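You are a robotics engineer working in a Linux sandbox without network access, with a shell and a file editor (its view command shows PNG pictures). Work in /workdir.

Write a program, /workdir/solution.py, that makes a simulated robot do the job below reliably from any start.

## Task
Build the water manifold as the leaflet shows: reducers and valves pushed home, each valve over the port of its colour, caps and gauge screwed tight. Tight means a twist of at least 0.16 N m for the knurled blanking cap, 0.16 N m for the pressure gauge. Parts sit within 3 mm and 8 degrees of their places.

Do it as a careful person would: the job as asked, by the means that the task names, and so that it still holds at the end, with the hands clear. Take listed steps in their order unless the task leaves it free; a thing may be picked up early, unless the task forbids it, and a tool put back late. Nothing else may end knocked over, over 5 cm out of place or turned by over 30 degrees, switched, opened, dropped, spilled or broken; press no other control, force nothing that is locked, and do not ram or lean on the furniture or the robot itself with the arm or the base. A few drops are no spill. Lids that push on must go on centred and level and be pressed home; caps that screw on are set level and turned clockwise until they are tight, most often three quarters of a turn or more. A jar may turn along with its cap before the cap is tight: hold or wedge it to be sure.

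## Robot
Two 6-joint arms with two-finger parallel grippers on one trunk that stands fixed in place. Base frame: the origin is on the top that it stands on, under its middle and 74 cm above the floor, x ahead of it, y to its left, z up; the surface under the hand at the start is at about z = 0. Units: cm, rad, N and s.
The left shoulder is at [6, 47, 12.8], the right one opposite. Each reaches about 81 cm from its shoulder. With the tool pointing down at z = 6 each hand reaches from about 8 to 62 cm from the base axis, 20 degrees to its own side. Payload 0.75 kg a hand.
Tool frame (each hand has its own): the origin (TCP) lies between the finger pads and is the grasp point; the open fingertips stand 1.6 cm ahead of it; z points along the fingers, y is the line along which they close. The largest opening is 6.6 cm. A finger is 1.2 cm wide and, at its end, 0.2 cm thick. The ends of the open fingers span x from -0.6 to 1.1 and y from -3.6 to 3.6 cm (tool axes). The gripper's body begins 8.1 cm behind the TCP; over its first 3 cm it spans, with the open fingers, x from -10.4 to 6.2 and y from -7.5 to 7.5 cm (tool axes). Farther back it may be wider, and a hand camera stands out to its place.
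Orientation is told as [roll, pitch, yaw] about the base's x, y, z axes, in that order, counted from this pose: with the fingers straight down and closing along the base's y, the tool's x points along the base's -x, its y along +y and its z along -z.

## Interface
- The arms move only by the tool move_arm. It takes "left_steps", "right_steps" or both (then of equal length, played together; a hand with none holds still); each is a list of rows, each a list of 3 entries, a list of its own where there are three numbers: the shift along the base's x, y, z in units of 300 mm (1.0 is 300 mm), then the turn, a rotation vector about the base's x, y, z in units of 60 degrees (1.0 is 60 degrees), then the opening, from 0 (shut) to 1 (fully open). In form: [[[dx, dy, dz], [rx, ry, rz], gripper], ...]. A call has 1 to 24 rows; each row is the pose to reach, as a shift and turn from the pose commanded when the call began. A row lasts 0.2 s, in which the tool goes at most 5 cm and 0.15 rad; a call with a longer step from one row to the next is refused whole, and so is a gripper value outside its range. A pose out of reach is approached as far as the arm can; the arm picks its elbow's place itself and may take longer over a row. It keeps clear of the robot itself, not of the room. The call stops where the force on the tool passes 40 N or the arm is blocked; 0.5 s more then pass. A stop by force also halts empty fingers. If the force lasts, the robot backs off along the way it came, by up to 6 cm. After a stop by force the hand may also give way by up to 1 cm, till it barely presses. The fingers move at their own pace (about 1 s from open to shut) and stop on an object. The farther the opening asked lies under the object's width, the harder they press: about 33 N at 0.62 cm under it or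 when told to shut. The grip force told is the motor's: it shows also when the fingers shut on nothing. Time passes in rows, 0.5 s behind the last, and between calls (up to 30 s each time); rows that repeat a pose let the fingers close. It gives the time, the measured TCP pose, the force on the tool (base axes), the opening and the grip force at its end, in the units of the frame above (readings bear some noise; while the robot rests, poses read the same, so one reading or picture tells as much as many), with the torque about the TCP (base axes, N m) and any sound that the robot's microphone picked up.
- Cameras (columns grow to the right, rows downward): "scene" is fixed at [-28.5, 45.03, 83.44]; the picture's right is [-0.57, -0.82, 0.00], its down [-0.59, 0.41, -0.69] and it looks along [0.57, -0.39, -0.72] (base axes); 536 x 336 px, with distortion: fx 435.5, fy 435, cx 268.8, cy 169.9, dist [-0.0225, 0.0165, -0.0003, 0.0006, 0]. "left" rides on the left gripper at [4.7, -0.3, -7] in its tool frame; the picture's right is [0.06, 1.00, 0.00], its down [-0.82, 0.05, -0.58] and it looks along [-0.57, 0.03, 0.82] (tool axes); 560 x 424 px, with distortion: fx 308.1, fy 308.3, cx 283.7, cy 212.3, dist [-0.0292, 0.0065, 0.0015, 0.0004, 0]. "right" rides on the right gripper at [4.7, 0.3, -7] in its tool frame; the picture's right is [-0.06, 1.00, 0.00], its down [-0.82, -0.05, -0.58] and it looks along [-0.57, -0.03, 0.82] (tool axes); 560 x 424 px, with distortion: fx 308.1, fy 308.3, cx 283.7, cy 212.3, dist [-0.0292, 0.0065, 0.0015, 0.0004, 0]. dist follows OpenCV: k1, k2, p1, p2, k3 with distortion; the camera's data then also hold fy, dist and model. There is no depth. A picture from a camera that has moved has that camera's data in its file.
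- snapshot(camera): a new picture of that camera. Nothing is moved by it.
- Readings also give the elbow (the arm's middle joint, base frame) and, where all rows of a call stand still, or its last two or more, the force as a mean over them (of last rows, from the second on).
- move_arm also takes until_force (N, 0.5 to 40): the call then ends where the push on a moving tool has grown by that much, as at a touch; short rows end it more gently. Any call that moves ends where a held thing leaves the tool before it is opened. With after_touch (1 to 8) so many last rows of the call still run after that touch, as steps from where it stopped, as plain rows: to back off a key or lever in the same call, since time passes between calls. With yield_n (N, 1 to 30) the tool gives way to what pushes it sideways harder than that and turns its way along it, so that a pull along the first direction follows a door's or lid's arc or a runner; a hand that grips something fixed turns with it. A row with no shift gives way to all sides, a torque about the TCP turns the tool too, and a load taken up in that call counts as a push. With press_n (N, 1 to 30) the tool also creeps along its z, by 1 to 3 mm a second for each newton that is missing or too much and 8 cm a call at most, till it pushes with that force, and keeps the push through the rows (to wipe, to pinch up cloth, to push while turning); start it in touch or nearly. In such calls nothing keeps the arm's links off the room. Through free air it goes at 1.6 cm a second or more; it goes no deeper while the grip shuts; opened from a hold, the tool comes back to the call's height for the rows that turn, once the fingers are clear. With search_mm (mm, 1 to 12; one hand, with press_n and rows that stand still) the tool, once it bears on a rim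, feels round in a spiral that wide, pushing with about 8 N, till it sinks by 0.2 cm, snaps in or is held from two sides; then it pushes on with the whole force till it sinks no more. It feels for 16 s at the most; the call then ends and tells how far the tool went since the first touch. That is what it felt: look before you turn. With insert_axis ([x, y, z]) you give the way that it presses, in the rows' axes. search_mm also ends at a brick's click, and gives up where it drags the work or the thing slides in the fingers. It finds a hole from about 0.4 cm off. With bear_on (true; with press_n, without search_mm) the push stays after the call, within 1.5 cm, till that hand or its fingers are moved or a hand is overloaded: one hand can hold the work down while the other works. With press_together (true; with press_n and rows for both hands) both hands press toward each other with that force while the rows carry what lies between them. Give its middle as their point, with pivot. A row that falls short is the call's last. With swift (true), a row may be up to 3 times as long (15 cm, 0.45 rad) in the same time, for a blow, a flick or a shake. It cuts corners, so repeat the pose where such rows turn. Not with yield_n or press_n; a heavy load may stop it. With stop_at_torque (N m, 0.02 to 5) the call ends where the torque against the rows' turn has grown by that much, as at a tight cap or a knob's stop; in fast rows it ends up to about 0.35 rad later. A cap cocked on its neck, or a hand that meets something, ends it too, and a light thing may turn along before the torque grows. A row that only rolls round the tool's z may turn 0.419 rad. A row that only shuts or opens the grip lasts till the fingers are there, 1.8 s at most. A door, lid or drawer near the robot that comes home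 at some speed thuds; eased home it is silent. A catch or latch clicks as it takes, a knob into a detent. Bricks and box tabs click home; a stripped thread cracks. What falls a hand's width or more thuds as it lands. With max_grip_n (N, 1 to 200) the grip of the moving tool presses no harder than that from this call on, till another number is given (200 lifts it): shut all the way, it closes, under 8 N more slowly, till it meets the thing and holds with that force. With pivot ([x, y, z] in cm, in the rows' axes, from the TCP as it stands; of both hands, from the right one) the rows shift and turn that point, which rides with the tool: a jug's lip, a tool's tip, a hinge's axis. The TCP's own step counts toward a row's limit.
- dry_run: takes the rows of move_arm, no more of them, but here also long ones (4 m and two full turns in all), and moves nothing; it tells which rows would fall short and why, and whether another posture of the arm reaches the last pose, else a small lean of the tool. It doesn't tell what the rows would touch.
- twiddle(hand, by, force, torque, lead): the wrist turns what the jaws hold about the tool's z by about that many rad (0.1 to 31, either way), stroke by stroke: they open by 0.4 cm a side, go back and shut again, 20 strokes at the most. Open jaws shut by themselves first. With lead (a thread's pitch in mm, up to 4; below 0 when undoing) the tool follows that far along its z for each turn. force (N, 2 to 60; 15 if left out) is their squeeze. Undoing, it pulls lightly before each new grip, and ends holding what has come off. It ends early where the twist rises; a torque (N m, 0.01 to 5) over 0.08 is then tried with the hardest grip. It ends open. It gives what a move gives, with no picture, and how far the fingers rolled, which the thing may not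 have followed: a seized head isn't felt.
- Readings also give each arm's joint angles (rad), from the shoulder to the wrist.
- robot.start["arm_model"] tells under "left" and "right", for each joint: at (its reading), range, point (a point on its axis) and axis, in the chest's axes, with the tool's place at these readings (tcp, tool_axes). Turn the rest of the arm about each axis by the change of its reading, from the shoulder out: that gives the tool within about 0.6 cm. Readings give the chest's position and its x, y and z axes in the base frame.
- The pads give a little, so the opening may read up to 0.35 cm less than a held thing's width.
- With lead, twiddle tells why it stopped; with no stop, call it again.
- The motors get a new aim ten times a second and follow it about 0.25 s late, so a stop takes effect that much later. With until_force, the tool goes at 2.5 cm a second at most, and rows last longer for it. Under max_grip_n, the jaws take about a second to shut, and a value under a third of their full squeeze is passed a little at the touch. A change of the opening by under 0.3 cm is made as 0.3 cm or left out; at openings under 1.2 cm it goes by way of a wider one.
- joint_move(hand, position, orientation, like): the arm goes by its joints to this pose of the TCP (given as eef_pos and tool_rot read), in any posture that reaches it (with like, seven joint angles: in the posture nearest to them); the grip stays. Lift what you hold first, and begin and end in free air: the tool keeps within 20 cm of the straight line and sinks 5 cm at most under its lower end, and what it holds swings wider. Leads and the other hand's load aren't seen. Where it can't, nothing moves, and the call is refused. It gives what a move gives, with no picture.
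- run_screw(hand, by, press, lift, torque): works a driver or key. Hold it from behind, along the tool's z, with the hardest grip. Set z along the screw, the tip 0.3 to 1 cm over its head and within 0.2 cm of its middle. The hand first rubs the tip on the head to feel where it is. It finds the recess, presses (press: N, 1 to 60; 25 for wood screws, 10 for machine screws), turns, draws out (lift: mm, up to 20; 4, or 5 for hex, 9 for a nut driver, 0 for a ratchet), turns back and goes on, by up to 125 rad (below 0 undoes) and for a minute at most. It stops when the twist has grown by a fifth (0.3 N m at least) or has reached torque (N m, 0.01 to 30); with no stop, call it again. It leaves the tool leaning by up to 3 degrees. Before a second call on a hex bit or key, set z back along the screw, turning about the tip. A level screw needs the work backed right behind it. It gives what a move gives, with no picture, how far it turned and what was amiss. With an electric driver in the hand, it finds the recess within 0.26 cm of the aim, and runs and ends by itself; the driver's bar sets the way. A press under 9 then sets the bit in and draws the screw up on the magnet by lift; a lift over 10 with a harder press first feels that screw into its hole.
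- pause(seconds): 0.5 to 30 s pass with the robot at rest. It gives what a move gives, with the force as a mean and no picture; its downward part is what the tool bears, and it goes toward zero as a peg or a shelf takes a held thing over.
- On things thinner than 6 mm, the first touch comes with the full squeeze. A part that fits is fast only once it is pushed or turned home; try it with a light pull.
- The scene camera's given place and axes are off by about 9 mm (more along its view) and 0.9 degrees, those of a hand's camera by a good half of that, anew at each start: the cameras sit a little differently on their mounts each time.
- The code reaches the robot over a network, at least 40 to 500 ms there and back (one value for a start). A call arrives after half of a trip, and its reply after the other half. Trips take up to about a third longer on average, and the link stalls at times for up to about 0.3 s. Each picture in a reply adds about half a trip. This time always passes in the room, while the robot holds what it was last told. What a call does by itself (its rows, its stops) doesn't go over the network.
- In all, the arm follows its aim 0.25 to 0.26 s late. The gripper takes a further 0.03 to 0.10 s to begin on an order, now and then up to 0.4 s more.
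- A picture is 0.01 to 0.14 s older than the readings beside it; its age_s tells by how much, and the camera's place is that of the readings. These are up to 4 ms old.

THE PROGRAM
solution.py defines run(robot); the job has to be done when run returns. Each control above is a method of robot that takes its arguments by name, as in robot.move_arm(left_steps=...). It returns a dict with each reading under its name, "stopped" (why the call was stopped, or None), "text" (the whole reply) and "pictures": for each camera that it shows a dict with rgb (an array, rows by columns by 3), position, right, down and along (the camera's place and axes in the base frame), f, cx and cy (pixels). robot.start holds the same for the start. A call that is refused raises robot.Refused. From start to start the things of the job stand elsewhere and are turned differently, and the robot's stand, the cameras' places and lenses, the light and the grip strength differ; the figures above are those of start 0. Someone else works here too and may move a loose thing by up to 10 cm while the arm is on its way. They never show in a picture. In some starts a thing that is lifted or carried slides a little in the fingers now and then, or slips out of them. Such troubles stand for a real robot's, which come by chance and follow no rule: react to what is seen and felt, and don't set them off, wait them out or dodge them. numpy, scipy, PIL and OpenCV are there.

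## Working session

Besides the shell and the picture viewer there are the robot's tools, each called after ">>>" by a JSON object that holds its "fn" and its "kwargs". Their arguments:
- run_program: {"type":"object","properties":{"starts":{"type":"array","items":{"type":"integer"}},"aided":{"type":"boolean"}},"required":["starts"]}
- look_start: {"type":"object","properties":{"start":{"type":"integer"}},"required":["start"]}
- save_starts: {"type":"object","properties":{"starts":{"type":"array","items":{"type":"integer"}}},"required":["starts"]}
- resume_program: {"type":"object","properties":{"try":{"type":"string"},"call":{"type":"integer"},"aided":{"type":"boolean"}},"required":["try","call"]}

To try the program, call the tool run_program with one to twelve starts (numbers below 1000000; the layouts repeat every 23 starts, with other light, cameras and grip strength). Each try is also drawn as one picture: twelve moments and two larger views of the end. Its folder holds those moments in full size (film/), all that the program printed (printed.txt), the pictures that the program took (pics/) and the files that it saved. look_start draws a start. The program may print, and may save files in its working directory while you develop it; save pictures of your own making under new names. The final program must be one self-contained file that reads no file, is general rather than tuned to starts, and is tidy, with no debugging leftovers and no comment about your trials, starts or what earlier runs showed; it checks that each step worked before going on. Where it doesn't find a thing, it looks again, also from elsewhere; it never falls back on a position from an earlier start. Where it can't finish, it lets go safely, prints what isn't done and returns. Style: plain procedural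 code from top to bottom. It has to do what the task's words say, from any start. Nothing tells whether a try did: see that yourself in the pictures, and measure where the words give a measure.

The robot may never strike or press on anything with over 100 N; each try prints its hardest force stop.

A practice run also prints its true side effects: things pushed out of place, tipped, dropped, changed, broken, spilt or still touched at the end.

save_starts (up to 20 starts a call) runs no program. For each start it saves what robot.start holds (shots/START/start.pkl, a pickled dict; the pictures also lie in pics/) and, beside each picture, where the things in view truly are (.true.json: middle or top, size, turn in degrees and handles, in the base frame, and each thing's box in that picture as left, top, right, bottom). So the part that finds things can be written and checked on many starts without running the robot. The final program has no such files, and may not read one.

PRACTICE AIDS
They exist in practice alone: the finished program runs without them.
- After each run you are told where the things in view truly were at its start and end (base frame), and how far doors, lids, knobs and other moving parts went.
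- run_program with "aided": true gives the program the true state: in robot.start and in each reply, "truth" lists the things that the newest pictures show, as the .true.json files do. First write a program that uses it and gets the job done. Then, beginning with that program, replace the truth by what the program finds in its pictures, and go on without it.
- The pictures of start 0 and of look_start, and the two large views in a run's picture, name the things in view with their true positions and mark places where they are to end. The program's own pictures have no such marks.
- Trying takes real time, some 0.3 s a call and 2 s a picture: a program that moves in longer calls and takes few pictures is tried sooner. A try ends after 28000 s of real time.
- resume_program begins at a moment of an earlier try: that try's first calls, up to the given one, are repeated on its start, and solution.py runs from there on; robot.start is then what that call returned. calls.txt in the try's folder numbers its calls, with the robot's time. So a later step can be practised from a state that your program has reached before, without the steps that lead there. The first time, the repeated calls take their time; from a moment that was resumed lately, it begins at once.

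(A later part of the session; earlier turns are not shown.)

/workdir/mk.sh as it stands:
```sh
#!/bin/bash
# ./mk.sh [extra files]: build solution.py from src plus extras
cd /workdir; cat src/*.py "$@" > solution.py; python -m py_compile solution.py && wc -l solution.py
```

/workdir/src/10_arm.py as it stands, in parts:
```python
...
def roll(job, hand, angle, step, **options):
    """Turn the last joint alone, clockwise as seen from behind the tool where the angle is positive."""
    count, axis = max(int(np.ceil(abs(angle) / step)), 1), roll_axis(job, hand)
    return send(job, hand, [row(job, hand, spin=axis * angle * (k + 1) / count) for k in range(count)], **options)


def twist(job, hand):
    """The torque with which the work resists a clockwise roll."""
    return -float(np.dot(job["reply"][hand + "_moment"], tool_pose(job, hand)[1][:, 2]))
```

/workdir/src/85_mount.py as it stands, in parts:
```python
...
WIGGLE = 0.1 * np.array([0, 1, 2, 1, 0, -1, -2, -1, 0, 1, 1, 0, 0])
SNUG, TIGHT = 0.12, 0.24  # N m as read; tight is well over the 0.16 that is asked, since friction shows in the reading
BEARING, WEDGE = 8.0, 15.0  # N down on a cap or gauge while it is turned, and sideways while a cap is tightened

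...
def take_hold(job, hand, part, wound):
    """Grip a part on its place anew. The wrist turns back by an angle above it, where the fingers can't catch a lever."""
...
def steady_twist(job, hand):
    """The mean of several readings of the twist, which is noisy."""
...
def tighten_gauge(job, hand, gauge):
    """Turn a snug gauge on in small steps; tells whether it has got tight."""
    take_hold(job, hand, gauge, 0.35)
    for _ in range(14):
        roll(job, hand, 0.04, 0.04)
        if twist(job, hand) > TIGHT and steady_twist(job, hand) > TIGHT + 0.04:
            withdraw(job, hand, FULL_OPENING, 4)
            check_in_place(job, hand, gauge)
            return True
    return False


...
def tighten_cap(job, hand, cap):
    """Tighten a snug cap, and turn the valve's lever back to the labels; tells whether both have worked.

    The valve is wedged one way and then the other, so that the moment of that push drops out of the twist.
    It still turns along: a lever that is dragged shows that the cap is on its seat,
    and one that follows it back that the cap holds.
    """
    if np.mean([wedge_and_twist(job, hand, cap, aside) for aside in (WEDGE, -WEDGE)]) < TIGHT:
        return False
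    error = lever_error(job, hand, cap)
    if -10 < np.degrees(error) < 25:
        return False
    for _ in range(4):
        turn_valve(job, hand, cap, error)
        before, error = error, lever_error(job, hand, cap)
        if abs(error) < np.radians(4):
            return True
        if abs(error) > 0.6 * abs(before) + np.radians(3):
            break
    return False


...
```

```bash
cd /workdir; python - <<'E'
p='src/85_mount.py'; s=open(p).read()
old='''SNUG, TIGHT = 0.12, 0.24  # N m as read; tight is well over the 0.16 that is asked, since friction shows in the reading
'''
new='''SNUG, CAP_TIGHT, GAUGE_TIGHT = 0.12, 0.24, 0.4  # N m as read, so with the wrist's friction on top of the 0.16 that is asked
'''
assert old in s; s=s.replace(old,new)
old='''    take_hold(job, hand, gauge, 0.35)
    for _ in range(14):
        roll(job, hand, 0.04, 0.04)
        if twist(job, hand) > TIGHT and steady_twist(job, hand) > TIGHT + 0.04:
'''
new='''    take_hold(job, hand, gauge, 0.4)
    for _ in range(22):
        roll(job, hand, 0.035, 0.035)
        if twist(job, hand) > 0.9 * GAUGE_TIGHT and steady_twist(job, hand) > GAUGE_TIGHT:
'''
assert old in s; s=s.replace(old,new)
old="(WEDGE, -WEDGE)]) < TIGHT:"; assert old in s; s=s.replace(old,"(WEDGE, -WEDGE)]) < CAP_TIGHT:")
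open(p,'w').write(s)
E
grep -n "TIGHT" src/*.py; awk 'length>125' src/*.py; cat src/20_camera.py src/30_manifold.py
```

```text
src/85_mount.py:7:SNUG, CAP_TIGHT, GAUGE_TIGHT = 0.12, 0.24, 0.4  # N m as read, so with the wrist's friction on top of the 0.16 that is asked
src/85_mount.py:238:        if twist(job, hand) > 0.9 * GAUGE_TIGHT and steady_twist(job, hand) > GAUGE_TIGHT:
src/85_mount.py:313:    if np.mean([wedge_and_twist(job, hand, cap, aside) for aside in (WEDGE, -WEDGE)]) < CAP_TIGHT:


# ---------------------------------------------------------------- cameras

WOOD = np.array([170.0, 134.0, 90.0])


def colour_masks(rgb):
    """Which pixels have which of the job's colours."""
    warm, rich = np.log(rgb[..., 0] / rgb[..., 1]), np.log(rgb[..., 1] / rgb[..., 2])
    lit = rgb.max(-1) > 45
    red = lit & (warm > 0.6) & (rich < 0.1 + 0.4 * warm)
    coppery = warm > np.maximum(0.3 + 0.27 * rich, 0.42)
    glint = (rgb[..., 1] > 190) & (rich > 0.25 + 1.3 * warm) | (rgb[..., 1] > 150) & (warm < 0.13) & (rich > 0.23)
    copper = cv2.morphologyEx((lit & coppery & ~red & (rich > 0.35)).astype(np.uint8), cv2.MORPH_OPEN, np.ones((2, 2)))
    gleam = cv2.morphologyEx(copper, cv2.MORPH_CLOSE, cv2.getStructuringElement(cv2.MORPH_ELLIPSE, (21, 21))) > 0
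    gleam &= (rgb[..., 0] > min(190, 0.9 * rgb[..., 0].max())) & ~red
    return dict(blue=lit & (warm < -0.08) & (rich < -0.2), green=lit & (warm < -0.25) & (rich > 0.2), red=red,
                copper=(copper > 0) | gleam, gold=lit & ~coppery & (warm > -0.05) & ((rich > 0.6) | glint),
                white=(rgb[..., 2] > 85) & (abs(warm - 0.04) < 0.12) & (abs(rich - 0.08) < 0.15),
                wood=(rgb[..., 0] > 70) & ~coppery & (warm > 0.13) & (abs(rich - 0.42) < 0.16),
                dark=(rgb.max(-1) < 75) & (abs(warm - 0.08) < 0.25) & (rich < 0.45) | (rgb.max(-1) < 32))


def take_picture(job, hand):
    """A picture from a hand's camera, colour-balanced on the bench's wood, with the camera's place as told."""
    picture = job["robot"].snapshot(camera=hand)["pictures"][hand]
    rgb = cv2.GaussianBlur(picture["rgb"].astype(np.float32), (0, 0), 0.6) + 1
    r, g, b = rgb[::4, ::4].reshape(-1, 3).T
    wood = (r > 1.1 * g) & (r < 1.5 * g) & (g > 1.25 * b) & (g < 1.75 * b) & (g > 60)
    if wood.sum() > 1500:
        job[hand]["gain"] = WOOD / np.median([r[wood], g[wood], b[wood]], axis=1)
    rgb *= job[hand]["gain"].astype(np.float32)
    u, _, v = np.linalg.svd(np.c_[picture["right"], picture["down"], picture["along"]])
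    pos, rot = read_pose(job["reply"], hand)
    return dict(hand=hand, rgb=rgb, masks=colour_masks(rgb), told=(np.array(picture["position"]), u @ v),
                seat=np.r_[rot.T @ (picture["position"] - pos), turn_vector(rot.T @ u @ v)],
                width=job["reply"][hand + "_grip_width"], dist=np.array(picture["dist"], float),
                lens=np.array([[picture["f"], 0, picture["cx"]], [0, picture["fy"], picture["cy"]], [0, 0, 1]]))


def seat_camera(view, seat):
    """Reckon the joint readings from the camera's told place, which is finer than the encoders' steps."""
    rot = view["told"][1] @ turn(seat[3:]).T
    view.update(seat=seat, seat_axes=turn(seat[3:]), reading=inverse(view["hand"], view["told"][0] - rot @ seat[:3], rot))


def place_camera(view, offset, mount):
    """Set the tool's and the camera's true places from the joint offsets and the error of the camera's mount."""
    pos, rot = view["tool"] = forward(view["hand"], view["reading"] + offset)
    view["eye"] = pos + rot @ (view["seat"][:3] + mount[:3])
    view["axes"] = rot @ turn(mount[3:]) @ view["seat_axes"]
    return view


def finger_edges(width, side, length):
    """In the tool's frame: the corners of a fingertip, and where its two long edges lie that far behind it."""
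    y = width / 2 + 0.05
    return np.array([[-0.24 - 0.17 * length, y, 1.6 - length], [-0.24, y, 1.6], [0.78, y, 1.6], [0.78, y + 0.2, 1.6],
                     [0.78 + 0.18 * length, y + 0.2 + 0.5 * length, 1.6 - length]]) * [1, side, 1]


def mask_fingers(view, grow=9):
    pos, rot = view["tool"]
    mask = np.zeros(view["rgb"].shape[:2], np.uint8)
    for side in (1, -1):
        corners = np.r_[finger_edges(view["width"], side, 4.5), finger_edges(view["width"], side, 7.0)[:1]]
        pixels = project(view, corners @ rot.T + pos)
        outer = pixels[4] + 3 * (pixels[4] - pixels[3])
        cv2.fillConvexPoly(mask, cv2.convexHull(np.r_[pixels, [outer, outer + [0, 900]]].astype(np.int32)), 1)
    view["fingers"] = cv2.dilate(mask, np.ones((grow, grow)))


def mask_balls(view, balls):
    """Leave what these balls cover out of account, like the fingers."""
    depths = (balls[:, :3] - view["eye"]) @ view["axes"][:, 2]
    for pixel, depth, radius in zip(project(view, balls[:, :3]), depths, balls[:, 3]):
        if depth > radius:
            cv2.circle(view["fingers"], np.rint(pixel).astype(int), int(view["lens"][0, 0] * radius / depth + 4), 1, -1)


def look(job, hand):
    view = take_picture(job, hand)
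    seat_camera(view, job[hand]["seat"])
    mask_fingers(place_camera(view, job[hand]["offset"], job[hand]["mount"]))
    return view


def project(view, points):
    """Pixels of points in the base frame; those behind the camera land far outside the picture."""
    local = (points - view["eye"]) @ view["axes"]
    a, b = (np.clip(local[..., k] / np.maximum(local[..., 2], 1e-3), -3, 3) for k in (0, 1))
    k1, k2, p1, p2 = view["dist"][:4]
    r = a * a + b * b
    gain = 1 + k1 * r + k2 * r * r
    bent = np.stack([a * gain + 2 * p1 * a * b + p2 * (r + 2 * a * a),
                     b * gain + 2 * p2 * a * b + p1 * (r + 2 * b * b)], -1)
    return bent * np.diag(view["lens"])[:2] + view["lens"][:2, 2]


def on_level(view, pixels, height):
    """Where the rays through these pixels meet a level plane."""
    flat = cv2.undistortPoints(np.asarray(pixels, float).reshape(-1, 1, 2), view["lens"], view["dist"])[:, 0]
    rays = np.c_[flat, np.ones(len(flat))] @ view["axes"].T
    return view["eye"] + rays * ((height - view["eye"][2]) / np.minimum(rays[:, 2], -0.05))[:, None]


def in_picture(view, pixels, margin=3):
    return np.all((pixels > margin) & (pixels < np.array(view["rgb"].shape[1::-1]) - 1 - margin), axis=-1)


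def sample(image, pixels):
    grid = np.asarray(pixels, np.float32).reshape(len(pixels), -1, 2)
    values = cv2.remap(image, grid[..., 0], grid[..., 1], cv2.INTER_LINEAR)
    return values.reshape(pixels.shape[:-1] + image.shape[2:])


def blobs(mask, least=12):
    """The pixels (column, row) of each connected patch of a mask."""
    _, labels, stats, _ = cv2.connectedComponentsWithStats(mask.astype(np.uint8))
    found = []
    for k in np.flatnonzero(stats[1:, 4] >= least) + 1:
        left, top, width, height = stats[k, :4]
        found.append(np.argwhere(labels[top:top + height, left:left + width] == k)[:, ::-1] + [left, top])
    return found


def find_edges(view, pixels, inward, reach):
    """The strongest colour step near each pixel along its normal: how far off it lies, and how strong it is."""
    along = np.arange(-reach - 1, reach + 1.01, 0.5)
    profile = sample(view["rgb"], pixels[:, None] + along[:, None] * inward[:, None])
    step = np.linalg.norm(np.sqrt(profile[:, 2:]) - np.sqrt(profile[:, :-2]), axis=2)
    best = np.clip((step * np.exp(-0.5 * (along[1:-1] / reach) ** 2)).argmax(1), 1, len(along) - 4)
    before, peak, after = (step[np.arange(len(best)), best + k] for k in (-1, 0, 1))
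    fine = np.clip(0.5 * (before - after) / np.minimum(before - 2 * peak + after, -1e-6), -1, 1)
    return along[best + 1] + 0.5 * fine, peak


def fit_outline(views, outline, start, spread, reaches=(6, 4, 3, 2, 2), guess=None):
    """Fit a model's parameters to the edges in the views.

    outline(values, view) gives points on the model's outline, their tangents, and which of them the view can see.
    Returns the values, the share of the outline that met an edge, and how many points did.
    """
    start = np.array(start, float)
    values = start if guess is None else guess
    for reach in reaches:
        seen, expected = [], 0
        for view in views:
            points, tangents, visible = outline(values, view)
            pixels = project(view, points)
            normals = unit((project(view, points + 0.01 * tangents) - pixels)[:, ::-1] * [1, -1])
            visible = visible & in_picture(view, pixels) & (sample(view["fingers"], pixels) == 0)
            off, strength = find_edges(view, pixels, normals, reach)
            use = visible & (strength > 0.25)
            expected += visible.sum()
            if use.any():
                seen.append((view, use, (pixels + off[:, None] * normals)[use], normals[use]))

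        def misses(x):
            return np.concatenate([np.sum((project(view, outline(x, view)[0][use]) - edge) * normals, 1)
                                   for view, use, edge, normals in seen] + [np.zeros(0)])

        def cost(x):
            miss = misses(x) / (reach / 4)
            return np.r_[np.sign(miss) * np.sqrt(np.log1p(miss**2)), (x - start) / spread]

        values = least_squares(cost, values, x_scale=np.broadcast_to(spread, start.shape), max_nfev=8).x
    met = int(np.sum(abs(misses(values)) < 1.0))
    return values, met / max(expected, 1), met


# ---------------------------------------------------------------- the manifold

STATIONS = dict(blue=14.0, green=7.0, yellow=0.0, red=-7.0, stud=-14.0)
COLOURS = ("blue", "green", "yellow", "red")
RING_TOP, STUD_TOP = 7.32, 6.2


def circle(centre, radius, count):
    """Points and tangents of a level circle."""
    angles = np.linspace(0, 2 * np.pi, count, endpoint=False)
    out = np.c_[np.cos(angles), np.sin(angles), np.zeros(count)]
    return centre + radius * out, np.cross(UP, out)


def segment(start, end, count):
    """Points and tangents along a straight edge, short of its corners."""
    start, end = np.array(start, float), np.array(end, float)
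    return start + np.outer((np.arange(count) + 1) / (count + 1), end - start), np.tile(unit(end - start), (count, 1))


def joined(pieces):
    return [np.concatenate(column) for column in zip(*pieces)]


def manifold_marks():
    """The sharp edges of the manifold in its own frame: port rings, labels and screw heads."""
    pieces = [circle([x, y, 1.24], 0.37, 8) for x in (-3.8, 3.8) for y in (-18.8, 18.8)]
    for name, y in STATIONS.items():
        corners = np.array([[-1, -1, 0], [1, -1, 0], [1, 1, 0], [-1, 1, 0]]) * [0.72, 2.52, 0] + [-3.8, y, 1.22]
        pieces += [segment(corners[k - 1], corners[k], count) for k, count in enumerate((7, 3, 7, 3))]
        if name in COLOURS:
            rim, bore = circle([0, y, RING_TOP], 1.56, 24), circle([0, y, RING_TOP], 1.125, 24)
            pieces += [rim, (bore[0], -bore[1])]
    return joined(pieces)


MARKS = manifold_marks()


def on_manifold(manifold, points):
    """Base-frame places of points in the frame of the manifold, which stands at (x, y, yaw)."""
    return np.asarray(points, float) @ turn_z(manifold[2]).T + [manifold[0], manifold[1], 0]


def manifold_outline(manifold, view):
    points, tangents = MARKS
    eye = (view["eye"] - [manifold[0], manifold[1], 0]) @ turn_z(manifold[2])
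    at_bar = points + (eye - points) * ((RING_TOP - points[:, 2]) / (eye[2] - points[:, 2]))[:, None]
    wall_hidden = np.sum(np.cross(tangents, UP) * unit(eye - points), 1) < 0.08
    visible = np.where(points[:, 2] > 5, wall_hidden, np.sign(points[:, 0]) * at_bar[:, 0] > 1.5)
    return on_manifold(manifold, points), tangents @ turn_z(manifold[2]).T, visible


def finger_outline(view):
    edges = [finger_edges(view["width"], side, 3.0) for side in (1, -1)]
    points, tangents = joined([segment(edge[k], edge[k + 1], 10) for edge in edges for k in (0, 1, 3)])
    return points @ view["tool"][1].T + view["tool"][0], tangents @ view["tool"][1].T, np.ones(len(points), bool)


def port_rings(view):
    """The blue, green and red port rings in a view, as (colour, pixel of the middle)."""
    rings = []
    for colour in ("blue", "green", "red"):
        for pixels in blobs(view["masks"][colour], 40):
            flat = on_level(view, pixels, RING_TOP - 0.1)[:, :2]
            middle = np.linalg.lstsq(np.c_[2 * flat, np.ones(len(flat))], np.sum(flat**2, 1), rcond=None)[0][:2]
            radii = np.linalg.norm(flat - middle, axis=1)
            sectors = np.unique(np.floor(np.arctan2(*(flat - middle).T) / np.pi * 6))
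            if 1.1 < radii.mean() < 1.65 and radii.std() < 0.23 and len(sectors) >= 10:
                rings.append((colour, project(view, np.r_[middle, RING_TOP - 0.1])))
    return rings


def calibrate(job, views):
    """Find the manifold and, with it, each arm's joint offsets and camera mount; returns how sure that is, from 0 to 1."""
    for hand in SIDE:
        job[hand]["seat"] = np.mean([view["seat"] for view in views if view["hand"] == hand], 0)
    for view in views:
        seat_camera(view, job[view["hand"]]["seat"])
        place_camera(view, np.zeros(6), np.zeros(6))
    sights = [(view, colour, pixel) for view in views for colour, pixel in port_rings(view)]
    guesses = np.array([on_level(view, pixel, RING_TOP)[0, :2] - [0, STATIONS[colour]]
                        for view, colour, pixel in sights]).reshape(-1, 2)
    if any(sum(view["hand"] == hand for view, _, _ in sights) < 4 for hand in SIDE):
        return 0.0
    start = np.r_[np.median(guesses, 0), np.zeros(25)]
    spread = np.r_[5, 5, 0.2, np.tile(np.r_[np.radians([2.5] * 6), [0.5] * 3, np.radians([0.5] * 3)], 2)]

    def placed(values, view):
        own = values[3:15] if view["hand"] == "left" else values[15:]
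        return place_camera(view, own[:6], own[6:])

    def ring_cost(values):
        miss = np.concatenate([project(placed(values, view), on_manifold(values, [0, STATIONS[colour], RING_TOP - 0.1]))
                               - pixel for view, colour, pixel in sights]) / 2
        return np.r_[np.sign(miss) * np.sqrt(2 * np.hypot(1, miss) - 2), (values - start) / spread]

    def outline(values, view):
        placed(values, view)
        return finger_outline(view) if "only_fingers" in view else manifold_outline(values, view)

    rough = least_squares(ring_cost, start, x_scale=spread, max_nfev=60).x
    near = [view for view in views if in_picture(view, project(view, outline(rough, view)[0])).sum() > 30]
    for view in views:
        mask_fingers(placed(rough, view), 25)
    values = fit_outline(near, outline, start, spread, (6, 4, 3), rough)[0]
    for hand in SIDE:
        own = [view for view in views if view["hand"] == hand]
        fingers = np.median([view["rgb"] for view in own], 0)
        near += [dict(own[0], rgb=fingers, fingers=0 * own[0]["fingers"], only_fingers=True)] * 2
    values, share, _ = fit_outline(near, outline, start, spread, (10, 5, 3, 2, 2), values)
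    job["manifold"] = values[:3]
    for hand, own in (("left", values[3:15]), ("right", values[15:])):
        job[hand].update(offset=own[:6], mount=own[6:])
    for view in views:
        mask_fingers(placed(values, view))
    return share
```

```bash
cd /workdir; sed -n 61,200p src/40_parts.py; cat src/50_find.py src/75_survey.py
```

```text
def colour_scorer(view, name, kind):
    """A function that tells, for a pose, by how many pixels of how many a part's colours prevail in its silhouette."""
    free = (view["fingers"] == 0) & ~view["masks"]["dark"]
    body, top = (free * (2.0 * view["masks"][paint] - 1) for paint in (PAINT[name], "gold" if kind == "capped" else "white"))
    shape = [(1.6, 1.6, 2.22)] if kind == "gauge" else SHAPES[kind]
    solids = [(np.r_[circle([0, 0, low], radius, 14)[0], circle([0, 0, high], radius, 14)[0]],
               2 if k and kind in WITH_LEVER else 1) for k, (low, high, radius) in enumerate(shape)]
    if kind in WITH_LEVER:
        solids.append((np.array(list(itertools.product(*LEVER.T))), 1))
    if kind in TOP_MARK and kind != "gauge":
        solids.append((circle([0, 0, shape[-1][1]], TOP_MARK[kind], 14)[0], 0))

    def score(pos, rot):
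        labels, eye = np.zeros(free.shape, np.uint8), (view["eye"] - pos) @ rot
        for corners, paint in sorted(solids, key=lambda solid: -np.linalg.norm(solid[0].mean(0) - eye)):
            hull = cv2.convexHull(np.rint(4 * project(view, corners @ rot.T + pos)).astype(np.int32))
            cv2.fillConvexPoly(labels, hull, paint, shift=2)
        column, line, width, height = cv2.boundingRect(labels)
        window = np.s_[line:line + height, column:column + width]
        labels = labels[window]
        return body[window][labels == 1].sum() + top[window][labels == 2].sum(), np.count_nonzero(labels[free[window]]) + 1

    return score


def edge_scorer(view, kind, pose, blur):
    """A function that tells, for many small shifts and turns of a part at once, how well its outline lies on edges."""
    points, tangents, visible = part_outline(kind, *pose, view)
    points, tangents = points[visible], tangents[visible]
    nx, ny = (unit(project(view, points + 0.01 * tangents) - project(view, points))[:, ::-1] * [1, -1]).T
    smooth = cv2.GaussianBlur(np.sqrt(view["rgb"]), (0, 0), blur)
    gx, gy = (cv2.Sobel(smooth, -1, dx, 1 - dx) * blur / 8 for dx in (1, 0))
    slopes = np.dstack([np.sum(a * b, 2) for a, b in ((gx, gx), (gx, gy), (gy, gy))])
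    slopes[view["fingers"] > 0] = 0.03, 0, 0.03

    def score(shifts, turns):
        moved = (points - pose[0]) @ Rotation.from_rotvec(-turns).as_matrix() + (pose[0] + shifts)[:, None]
        across = np.sum(sample(slopes, project(view, moved)) * np.c_[nx * nx, 2 * nx * ny, ny * ny], 2)
        return np.mean(across / (across + 0.08), 1)

    return score


def best_guess(rate, spread, count):
    """The values with the highest rating, sought by drawing ever closer round the best so far."""
    draws, centre, scatter = np.random.default_rng(0), np.zeros(len(spread)), 1.2 * spread
    for _ in range(6):
        tries = np.r_[[centre], centre + scatter * draws.standard_normal((count, len(spread)))]
        best = tries[np.argsort(0.003 * np.sum((tries / spread) ** 2, 1) - rate(tries))[:8]]
        centre, scatter = best[0], 0.6 * best.std(0) + 0.3 * scatter
    return centre


def locate(view, name, pose, axes, shift, tilt, kind=None):
    """A part's pose in a view, from a guess that is off by about so many cm and degrees on the given axes.

    Also returns how sure it is, from 0 to 1: the share of the outline that meets an edge, if the colours agree.
    """
    def moved(values):
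        return pose[0] + axes @ values[:3], turn(axes @ values[3:]) @ pose[1]

    def outline(values, view):
        return part_outline(kind, *moved(values), view)

    kind, spread = kind or kind_of(name), np.r_[shift, np.radians(tilt)]
    colours, edges = colour_scorer(view, name, kind), edge_scorer(view, kind, pose, 2.0)
    area, fits = colours(*pose)[1], [(-9.0, pose, 0.0)]
    for guess in (best_guess(lambda tries: [colours(*moved(values))[0] / area for values in tries], spread, 70),
                  best_guess(lambda tries: edges(tries[:, :3] @ axes.T, tries[:, 3:] @ axes.T), spread, 1200), np.zeros(6)):
        values, share, met = fit_outline([view], outline, np.zeros(6), spread, (5, 3, 2, 2), guess)
        agreement = np.divide(*colours(*moved(values)))
        if met > 15 and agreement > -0.2:
            fits.append((share + 0.3 * agreement - 0.003 * np.sum((values / spread) ** 2), moved(values), share))
    return max(fits, key=lambda fit: fit[0])[1:]


def resting_pose(kind, place, heading, side=1):
    """A part on the bench: caps and the gauge stand, the others lie with their upper end along the heading."""
    pos = np.r_[place[:2], REST_HEIGHT[kind]]
    if kind in ("cap", "gauge"):
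        return pos, np.eye(3)
    droop = LEVER_DROOP if kind == "valve" else 0.0
    lever = np.array([0, side * np.cos(droop), -np.sin(droop)])
    return pos, turn_z(heading) @ np.c_[lever, np.cross([1, 0, 0], lever), [1, 0, 0]]


def locate_resting(view, part):
    kind = kind_of(part["name"])
    along = unit(part["pose"][1][:, 2 if kind in LYING else 0] * [1, 1, 0])
    tilt = dict(reducer=[0.01, 0.1, 5], valve=[1, 0.1, 5]).get(kind, [0.01] * 3)
    return locate(view, part["name"], part["pose"], np.c_[along, np.cross(UP, along), UP], [0.3, 0.3, 0.03], tilt)


# ---------------------------------------------------------------- finding things

BENCH = (-8.0, 68.0, -60.0, 60.0)


def level_grid(area, cell, height):
    xs, ys = np.arange(area[0], area[1], cell), np.arange(area[2], area[3], cell)
    return np.stack(np.broadcast_arrays(xs[:, None], ys[None], float(height)), -1)


def crosses_box(points, eye, low, high):
    """Whether the line from each point to the eye passes through a box."""
    step = eye - points + 1e-9
    near, far = (low - points) / step, (high - points) / step
    return np.maximum(np.minimum(near, far).max(-1), 0) < np.minimum(np.maximum(near, far).min(-1), 1)


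def top_view(job, views, grid):
    """For each colour, the share of the views that show it at each point of a level grid; NaN where none sees it."""
    names = ("blue", "green", "red", "copper", "gold", "white", "wood")
    total, weight = np.zeros(grid.shape[:2] + (len(names),), np.float32), np.zeros(grid.shape[:2], np.float32)
    centre, axes = np.r_[job["manifold"][:2], 0], turn_z(job["manifold"][2])
    bulk = np.array([2.9, 19, 16.8] if job["mounted"] else [2.2, 19, 7.6])
    for view in views:
        pixels = project(view, grid)
        cells = in_picture(view, pixels)
        points, (columns, rows) = grid[cells], np.rint(pixels[cells]).astype(int).T
        hidden = crosses_box((points - centre) @ axes, (view["eye"] - centre) @ axes, -bulk * [1, 1, 0], bulk)
        sight = view["eye"] - points
        worth = (~hidden & (view["fingers"][rows, columns] == 0)) * sight[:, 2] ** 3 / np.sum(sight**2, 1) ** 2.5
        total[cells] += worth[:, None] * np.stack([view["masks"][name][rows, columns] for name in names], 1)
        weight[cells] += worth * np.where(view["masks"]["dark"][rows, columns], 0.3, 1)
    return {name: total[..., k] / np.where(weight > 0, weight, np.nan) for k, name in enumerate(names)}


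def stencils(kind, heading, cell):
    """A resting part seen from above: the cells of its colour, of its white neck, and around it."""
    reach = int(5.0 / cell)
    x, y = np.mgrid[-reach:reach + 1, -reach:reach + 1] * cell
    along, across = x * np.cos(heading) + y * np.sin(heading), abs(y * np.cos(heading) - x * np.sin(heading))
    if kind in ("cap", "gauge"):
        out = np.hypot(x, y) - (1.6 if kind == "cap" else 2.2)
    else:
        out = np.min([np.maximum(abs(along - (low + high) / 2) - (high - low) / 2, across - radius)
                      for low, high, radius in SHAPES[kind]], 0)
    neck = (kind == "valve") & (along > 1.6)
    return [(mask / max(mask.sum(), 1)).astype(np.float32)
            for mask in ((out < 0) & ~neck, (out < 0) & neck, (out > 0) & (out < 0.7))]


def best_matches(maps, name, cell, count):
    """The places and headings where a part's stencil fits the top view best, as (score, row, column, heading)."""
    kind = kind_of(name)
    own, white = np.nan_to_num(maps[PAINT[name]], nan=0.3), np.nan_to_num(maps["white"], nan=0.3)
    headings = np.radians(np.arange(0, 360, 7.5)) if kind in ("reducer", "valve") else [0.0]
    shapes = [stencils(kind, heading, cell) for heading in headings]
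    found, reach = [], len(shapes[0][0]) // 2
    for pixels in blobs(np.nan_to_num(maps[PAINT[name]]) > 0.5, int(1.5 / cell**2)):
        (left, top), (right, bottom) = np.maximum(pixels.min(0) - reach, 0), pixels.max(0) + reach + 1
        window = np.s_[top:bottom, left:right]
        scores = np.array([cv2.filter2D(own[window], -1, body - neck - around) if kind != "valve" else
                           cv2.filter2D(own[window], -1, 0.8 * body - 0.2 * neck - 0.6 * around)
                           + cv2.filter2D(white[window], -1, 0.45 * neck - 0.4 * around) - 0.2
                           for body, neck, around in shapes])
        for _ in range(count):
            k, i, j = np.unravel_index(scores.argmax(), scores.shape)
            found.append((scores[k, i, j], top + i, left + j, headings[k]))
            scores[:, max(i - reach // 3, 0):i + reach // 3 + 1, max(j - reach // 3, 0):j + reach // 3 + 1] = -1
    return sorted(found, reverse=True)


def spine(part, step=0.5):
    """Balls (x, y, z, radius) that together fill out a part."""
    pos, rot = part["pose"]
    kind = kind_of(part["name"])
    if kind in ("cap", "gauge"):
        low, high, radius = SHAPES[kind][0][0], SHAPES[kind][-1][1], TOP_WIDTH[kind] / 2
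        half = (high - low) / 2
        balls = [[*point, 1.15 * half] for point in circle([0, 0, low + half], radius - half, 12)[0]]
    else:
        balls = [[0, 0, z, radius + 0.05] for low, high, radius in SHAPES[kind]
                 for z in np.arange(low + 0.5 * radius, high - 0.5 * radius + step / 2, step)]
    if kind == "valve":
        balls += [[2.3, y, z, 0.45] for y in (-0.35, 0.35) for z in (-1, -0.35, 0.35, 1)]
    balls = np.array(balls)
    return np.c_[balls[:, :3] @ rot.T + pos, balls[:, 3]]


def gap_between(balls, others):
    return np.min(np.linalg.norm(balls[:, None, :3] - others[:, :3], axis=2) - balls[:, 3:] - others[:, 3])


def no_neck(job, grid, white):
    """Where the white of a top view can't be a valve's neck: on the labels, and in patches as broad as the dial."""
    on_board = (grid - on_manifold(job["manifold"], [0, 0, 0])) @ turn_z(job["manifold"][2])
    labels = (abs(on_board[..., 0] + 3.8) < 1.1) & (abs(on_board[..., 1]) < 20)
    inner, outer = (cv2.getStructuringElement(cv2.MORPH_ELLIPSE, (size, size)) for size in (17, 21))
    broad = cv2.filter2D(np.nan_to_num(white), -1, inner / inner.sum(), borderType=cv2.BORDER_CONSTANT) > 0.75
    return labels | (cv2.dilate(broad.astype(np.uint8), outer) > 0)


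def find_parts(job, views, area=BENCH, cell=0.2):
    """The loose parts that the views show in an area of the bench, the best matches first.

    A match that a close look has refuted before gives way to any other in its place.
    """
    grid = level_grid(area, cell, 1.25)
    low, high = top_view(job, views, grid), top_view(job, views, grid + 1.95 * UP)
    low["white"][no_neck(job, grid, low["white"])] = 0
    matches = [(score + 0.15 * (name in COLOURS), name, grid[i, j], heading) for name in PAINT
               for score, i, j, heading in best_matches(high if name == "gauge" else low, name, cell,
                                                        2 if name in ("reducer", "cap") else 1) if score > 0.45]

    def share(colour, points):
        values = sample(low[colour], (points[:, 1::-1] - grid[0, 0, 1::-1]) / cell)
        return np.mean(values[np.isfinite(values)]) if np.isfinite(values).any() else 0.0

    def rank(match):
        refuted = any(name == match[1] and np.linalg.norm(place - match[2]) < 2 for name, place in job["refuted"])
        return 0.3 * refuted - match[0]

    parts = []
    for score, name, place, heading in sorted(matches, key=rank):
        part = max((dict(name=name, score=score, pose=resting_pose(kind_of(name), place, heading, side))
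                    for side in (1, -1)), key=lambda option: share(PAINT[name], spine(option)[-8:]))
        on_bench = share("wood", circle(place, 4.2, 36)[0]) > 0.4 and box_gap(job["scenery"], np.r_[place, 0][None]) > 0
        if on_bench and all(gap_between(spine(part), spine(other)) > -0.7 for other in parts):
            parts.append(part)
    return parts


def box(centre, half, axes=np.eye(3), rounding=0.0):
    return np.array(centre, float), np.array(half, float), axes, rounding


def box_gap(boxes, balls):
    """The least distance from any of the balls to any of the boxes."""
    centres, halves, axes, roundings = (np.array(column) for column in zip(*boxes))
    out = abs((balls[None, :, :3] - centres[:, None]) @ axes) - halves[:, None]
    distance = np.linalg.norm(np.maximum(out, 0), axis=2) + np.minimum(out.max(2), 0)
    return np.min(distance - roundings[:, None] - balls[:, 3])


STAND = [box([0, 0, -10], [200, 200, 10.1]),
         box([0, 0, 0], [0, 0, 90], rounding=2.6), box([0, 0, 2], [0, 0, 3], rounding=4.6),
         *(box(shoulder(hand) * [1, 1, 0] - 2.5 * UP, [7, 7, 0], rounding=4.0) for hand in SIDE),
         *(box(shoulder(hand) * [1, 1, 0], [0, 0, 13], rounding=6.5) for hand in SIDE)]
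UNSEEN_LEAFLET = box([60.2, 0, 9.6], [10, 36, 15], turn_y(np.radians(24)))


def find_scenery(job, views, cell=0.4):
    """Boxes round the bench, the robot's stand, the leaflet and the carton."""
    boxes = list(STAND)
    grid = level_grid((36, 72, -58, 58), cell, 0)
    maps = [top_view(job, [view], grid) for view in views]
    covered = ~np.any([m["wood"] > 0.5 for m in maps], 0) & np.any([np.isfinite(m["wood"]) for m in maps], 0)
    white, green = (np.any([m[colour] > 0.5 for m in maps], 0) & covered for colour in ("white", "green"))
    offsets = level_grid((-10, 10.1, -24, 24.1), cell, 0)
    fronts = []
    for yaw in np.radians(np.arange(-24, 25, 2)):
        depth, across, _ = np.moveaxis(offsets @ turn_z(yaw), -1, 0)
        strip = np.sign(depth) * (abs(depth) < 2.5) * (abs(across) < 21)
        scores = cv2.filter2D(white.astype(np.float32), -1, strip / np.sum(strip > 0), borderType=cv2.BORDER_CONSTANT)
        fronts.append((scores.max(), yaw, scores.argmax()))
    score, yaw, index = max(fronts)
    face = turn_z(yaw) @ turn_y(np.radians(24))
    leaflet = box(grid.reshape(-1, 3)[index] + face @ [10, 0, 15], [10.4, 21.7, 15], face)
    boxes.append(leaflet if score > 0.3 else UNSEEN_LEAFLET)
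    for pixels in blobs(cv2.dilate(green.astype(np.uint8), np.ones((3, 3))), 60):
        points = grid[pixels[:, 1], pixels[:, 0]]
        low, high = points.min(0), points.max(0) + [5, 0, 11]
        if np.ptp(points, axis=0).max() > 9:
            boxes.append(box((low + high) / 2, (high - low) / 2))
    return boxes


# ---------------------------------------------------------------- looking over the bench

# The left hand's lookouts as x, y, z (cm), yaw and lean (degrees); the right hand's are their mirror images.
LOOKOUTS = ((30, 44, 26, -8, 20), (40, 28, 25, -60, 10), (27, 9, 25, -10, 14), (20, 16, 21, -71, 0),
            (25, 18, 30, -116, 16), (22, 9, 28, 160, 20), (19, 26, 28, -175, 15))
LOOKOUT_SHIFTS = ((0, 0, 0), (-3, 4, 4), (4, 6, 2))


def lookouts(hand, shift):
    side = SIDE[hand]
    poses = [(np.add((x, y, z), shift) * [1.0, side, 1],
              turn_z(np.radians(side * yaw)) @ turn_y(np.radians(lean)) @ TOOL_DOWN) for x, y, z, yaw, lean in LOOKOUTS]
    return [within_reach(hand, pose, pose[0]) for pose in poses]


def manifold_lookouts(job, hand, count=6):
    """Poses from which a hand's camera sees the manifold, in postures as unlike as can be."""
    draws, world, options = np.random.default_rng(0), surroundings(job), []
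    for _ in range(600):
        target = on_manifold(job["manifold"], [-1, draws.uniform(-12, 12), 4])
        rot = turn([*draws.uniform(-0.5, 0.5, 2), 0]) @ turn_z(draws.uniform(-np.pi, np.pi)) @ TOOL_DOWN
        pos = target - rot @ (draws.uniform(20, 28) * unit([-0.35, 0, 0.94]) + job[hand]["seat"][:3])
        q = joints_for(hand, pos, rot)
        if q is not None and q[4] > 0.5 and clearance(world, arm_balls(hand, q, FULL_OPENING)) > 4:
            options.append(q)
    chosen = options[:1]
    while 0 < len(chosen) < count:
        chosen.append(max(options, key=lambda q: min(np.linalg.norm((q - c) * [2, 2, 2, 2, 2, 0.6]) for c in chosen)))
    return [forward(hand, q) for q in sorted(chosen, key=lambda q: q[5])]


def tour(job, hand, poses, camera):
    """Views from those of the poses that an empty hand can take safely."""
    views = []
    set_opening(job, hand, FULL_OPENING)
    for pose in poses:
        q = joints_for(hand, *pose)
        if q is not None and clearance(surroundings(job), present_balls(job, hand, q)) > 1.5:
            travel(job, hand, pose)
            views.append(camera(job, hand))
    park(job, hand)
    return views


def take_stock(job, views):
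    job["scenery"], job["parts"] = find_scenery(job, views), []
    for part in find_parts(job, views):
        known = sum(other["name"] == part["name"] for other in job["parts"] + job["mounted"])
        if known < (len(COLOURS) if part["name"] in ALIKE else 1) or part["score"] > 0.62:
            job["parts"].append(part)


def first_survey(job):
    """Find the manifold, calibrate the arms on it, and find everything else."""
    views = []
    for hand in SIDE:
        park(job, hand)
    for shift in LOOKOUT_SHIFTS:
        views += [view for hand in SIDE for view in tour(job, hand, lookouts(hand, shift), take_picture)]
        if calibrate(job, views) > 0.6:
            break
    else:
        raise RuntimeError("the manifold isn't found")
    take_stock(job, views)
    close = [view for hand in SIDE for view in tour(job, hand, manifold_lookouts(job, hand), take_picture)]
    calibrate(job, views + close)
    take_stock(job, views)


def look_round(job):
    """Look over the whole bench again, from other places than the last time."""
    job["rounds"] += 1
    shift = LOOKOUT_SHIFTS[job["rounds"] % len(LOOKOUT_SHIFTS)]
    for hand in SIDE:
        park(job, hand)
    take_stock(job, [view for hand in SIDE for view in tour(job, hand, lookouts(hand, shift), look)])


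def search(job, name):
    for _ in LOOKOUT_SHIFTS:
        look_round(job)
        if any(part["name"] == name for part in job["parts"]):
            return
    raise RuntimeError(f"no loose {label(name)} is to be seen")


def update_parts(job, view, centre, reach=14):
    """Bring the list of loose parts up to date with what a close view shows round a place."""
    def plain(part):
        pixels = project(view, spine(part)[:, :3])
        return np.mean(in_picture(view, pixels, 8) & (sample(view["fingers"], pixels) == 0)) > 0.9

    def gone(part):
        paint = cv2.dilate(view["masks"][PAINT[part["name"]]].astype(np.uint8), np.ones((9, 9)))
        bare = view["masks"]["wood"] & (paint == 0) & (view["fingers"] == 0)
        return sample(bare.astype(np.uint8), project(view, spine(part)[:, :3])).mean() > 0.6

    def replaced(old):
        return any(gap_between(spine(old), spine(new)) < -0.7 or old["name"] == new["name"] not in ALIKE for new in found)

    area = (centre[0] - reach, centre[0] + reach, centre[1] - reach, centre[1] + reach)
    found = [part for part in find_parts(job, [view], area) if part["score"] > 0.65 and plain(part)]
    job["parts"] = found + [part for part in job["parts"] if not gone(part) and not replaced(part)]
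```

```bash
cd /workdir; ./mk.sh; cp solution.py tmp/final_v4.py; diff tmp/final_v3.py tmp/final_v4.py; python -m pyflakes solution.py 2>&1 | head
```

```text
1887 solution.py
1480c1480
< SNUG, TIGHT = 0.12, 0.24  # N m as read; tight is well over the 0.16 that is asked, since friction shows in the reading
---
> SNUG, CAP_TIGHT, GAUGE_TIGHT = 0.12, 0.24, 0.4  # N m as read, so with the wrist's friction on top of the 0.16 that is asked
1708,1711c1708,1711
<     take_hold(job, hand, gauge, 0.35)
<     for _ in range(14):
<         roll(job, hand, 0.04, 0.04)
<         if twist(job, hand) > TIGHT and steady_twist(job, hand) > TIGHT + 0.04:
---
>     take_hold(job, hand, gauge, 0.4)
>     for _ in range(22):
>         roll(job, hand, 0.035, 0.035)
>         if twist(job, hand) > 0.9 * GAUGE_TIGHT and steady_twist(job, hand) > GAUGE_TIGHT:
1786c1786
<     if np.mean([wedge_and_twist(job, hand, cap, aside) for aside in (WEDGE, -WEDGE)]) < TIGHT:
---
>     if np.mean([wedge_and_twist(job, hand, cap, aside) for aside in (WEDGE, -WEDGE)]) < CAP_TIGHT:
python3.13: No module named pyflakes
```

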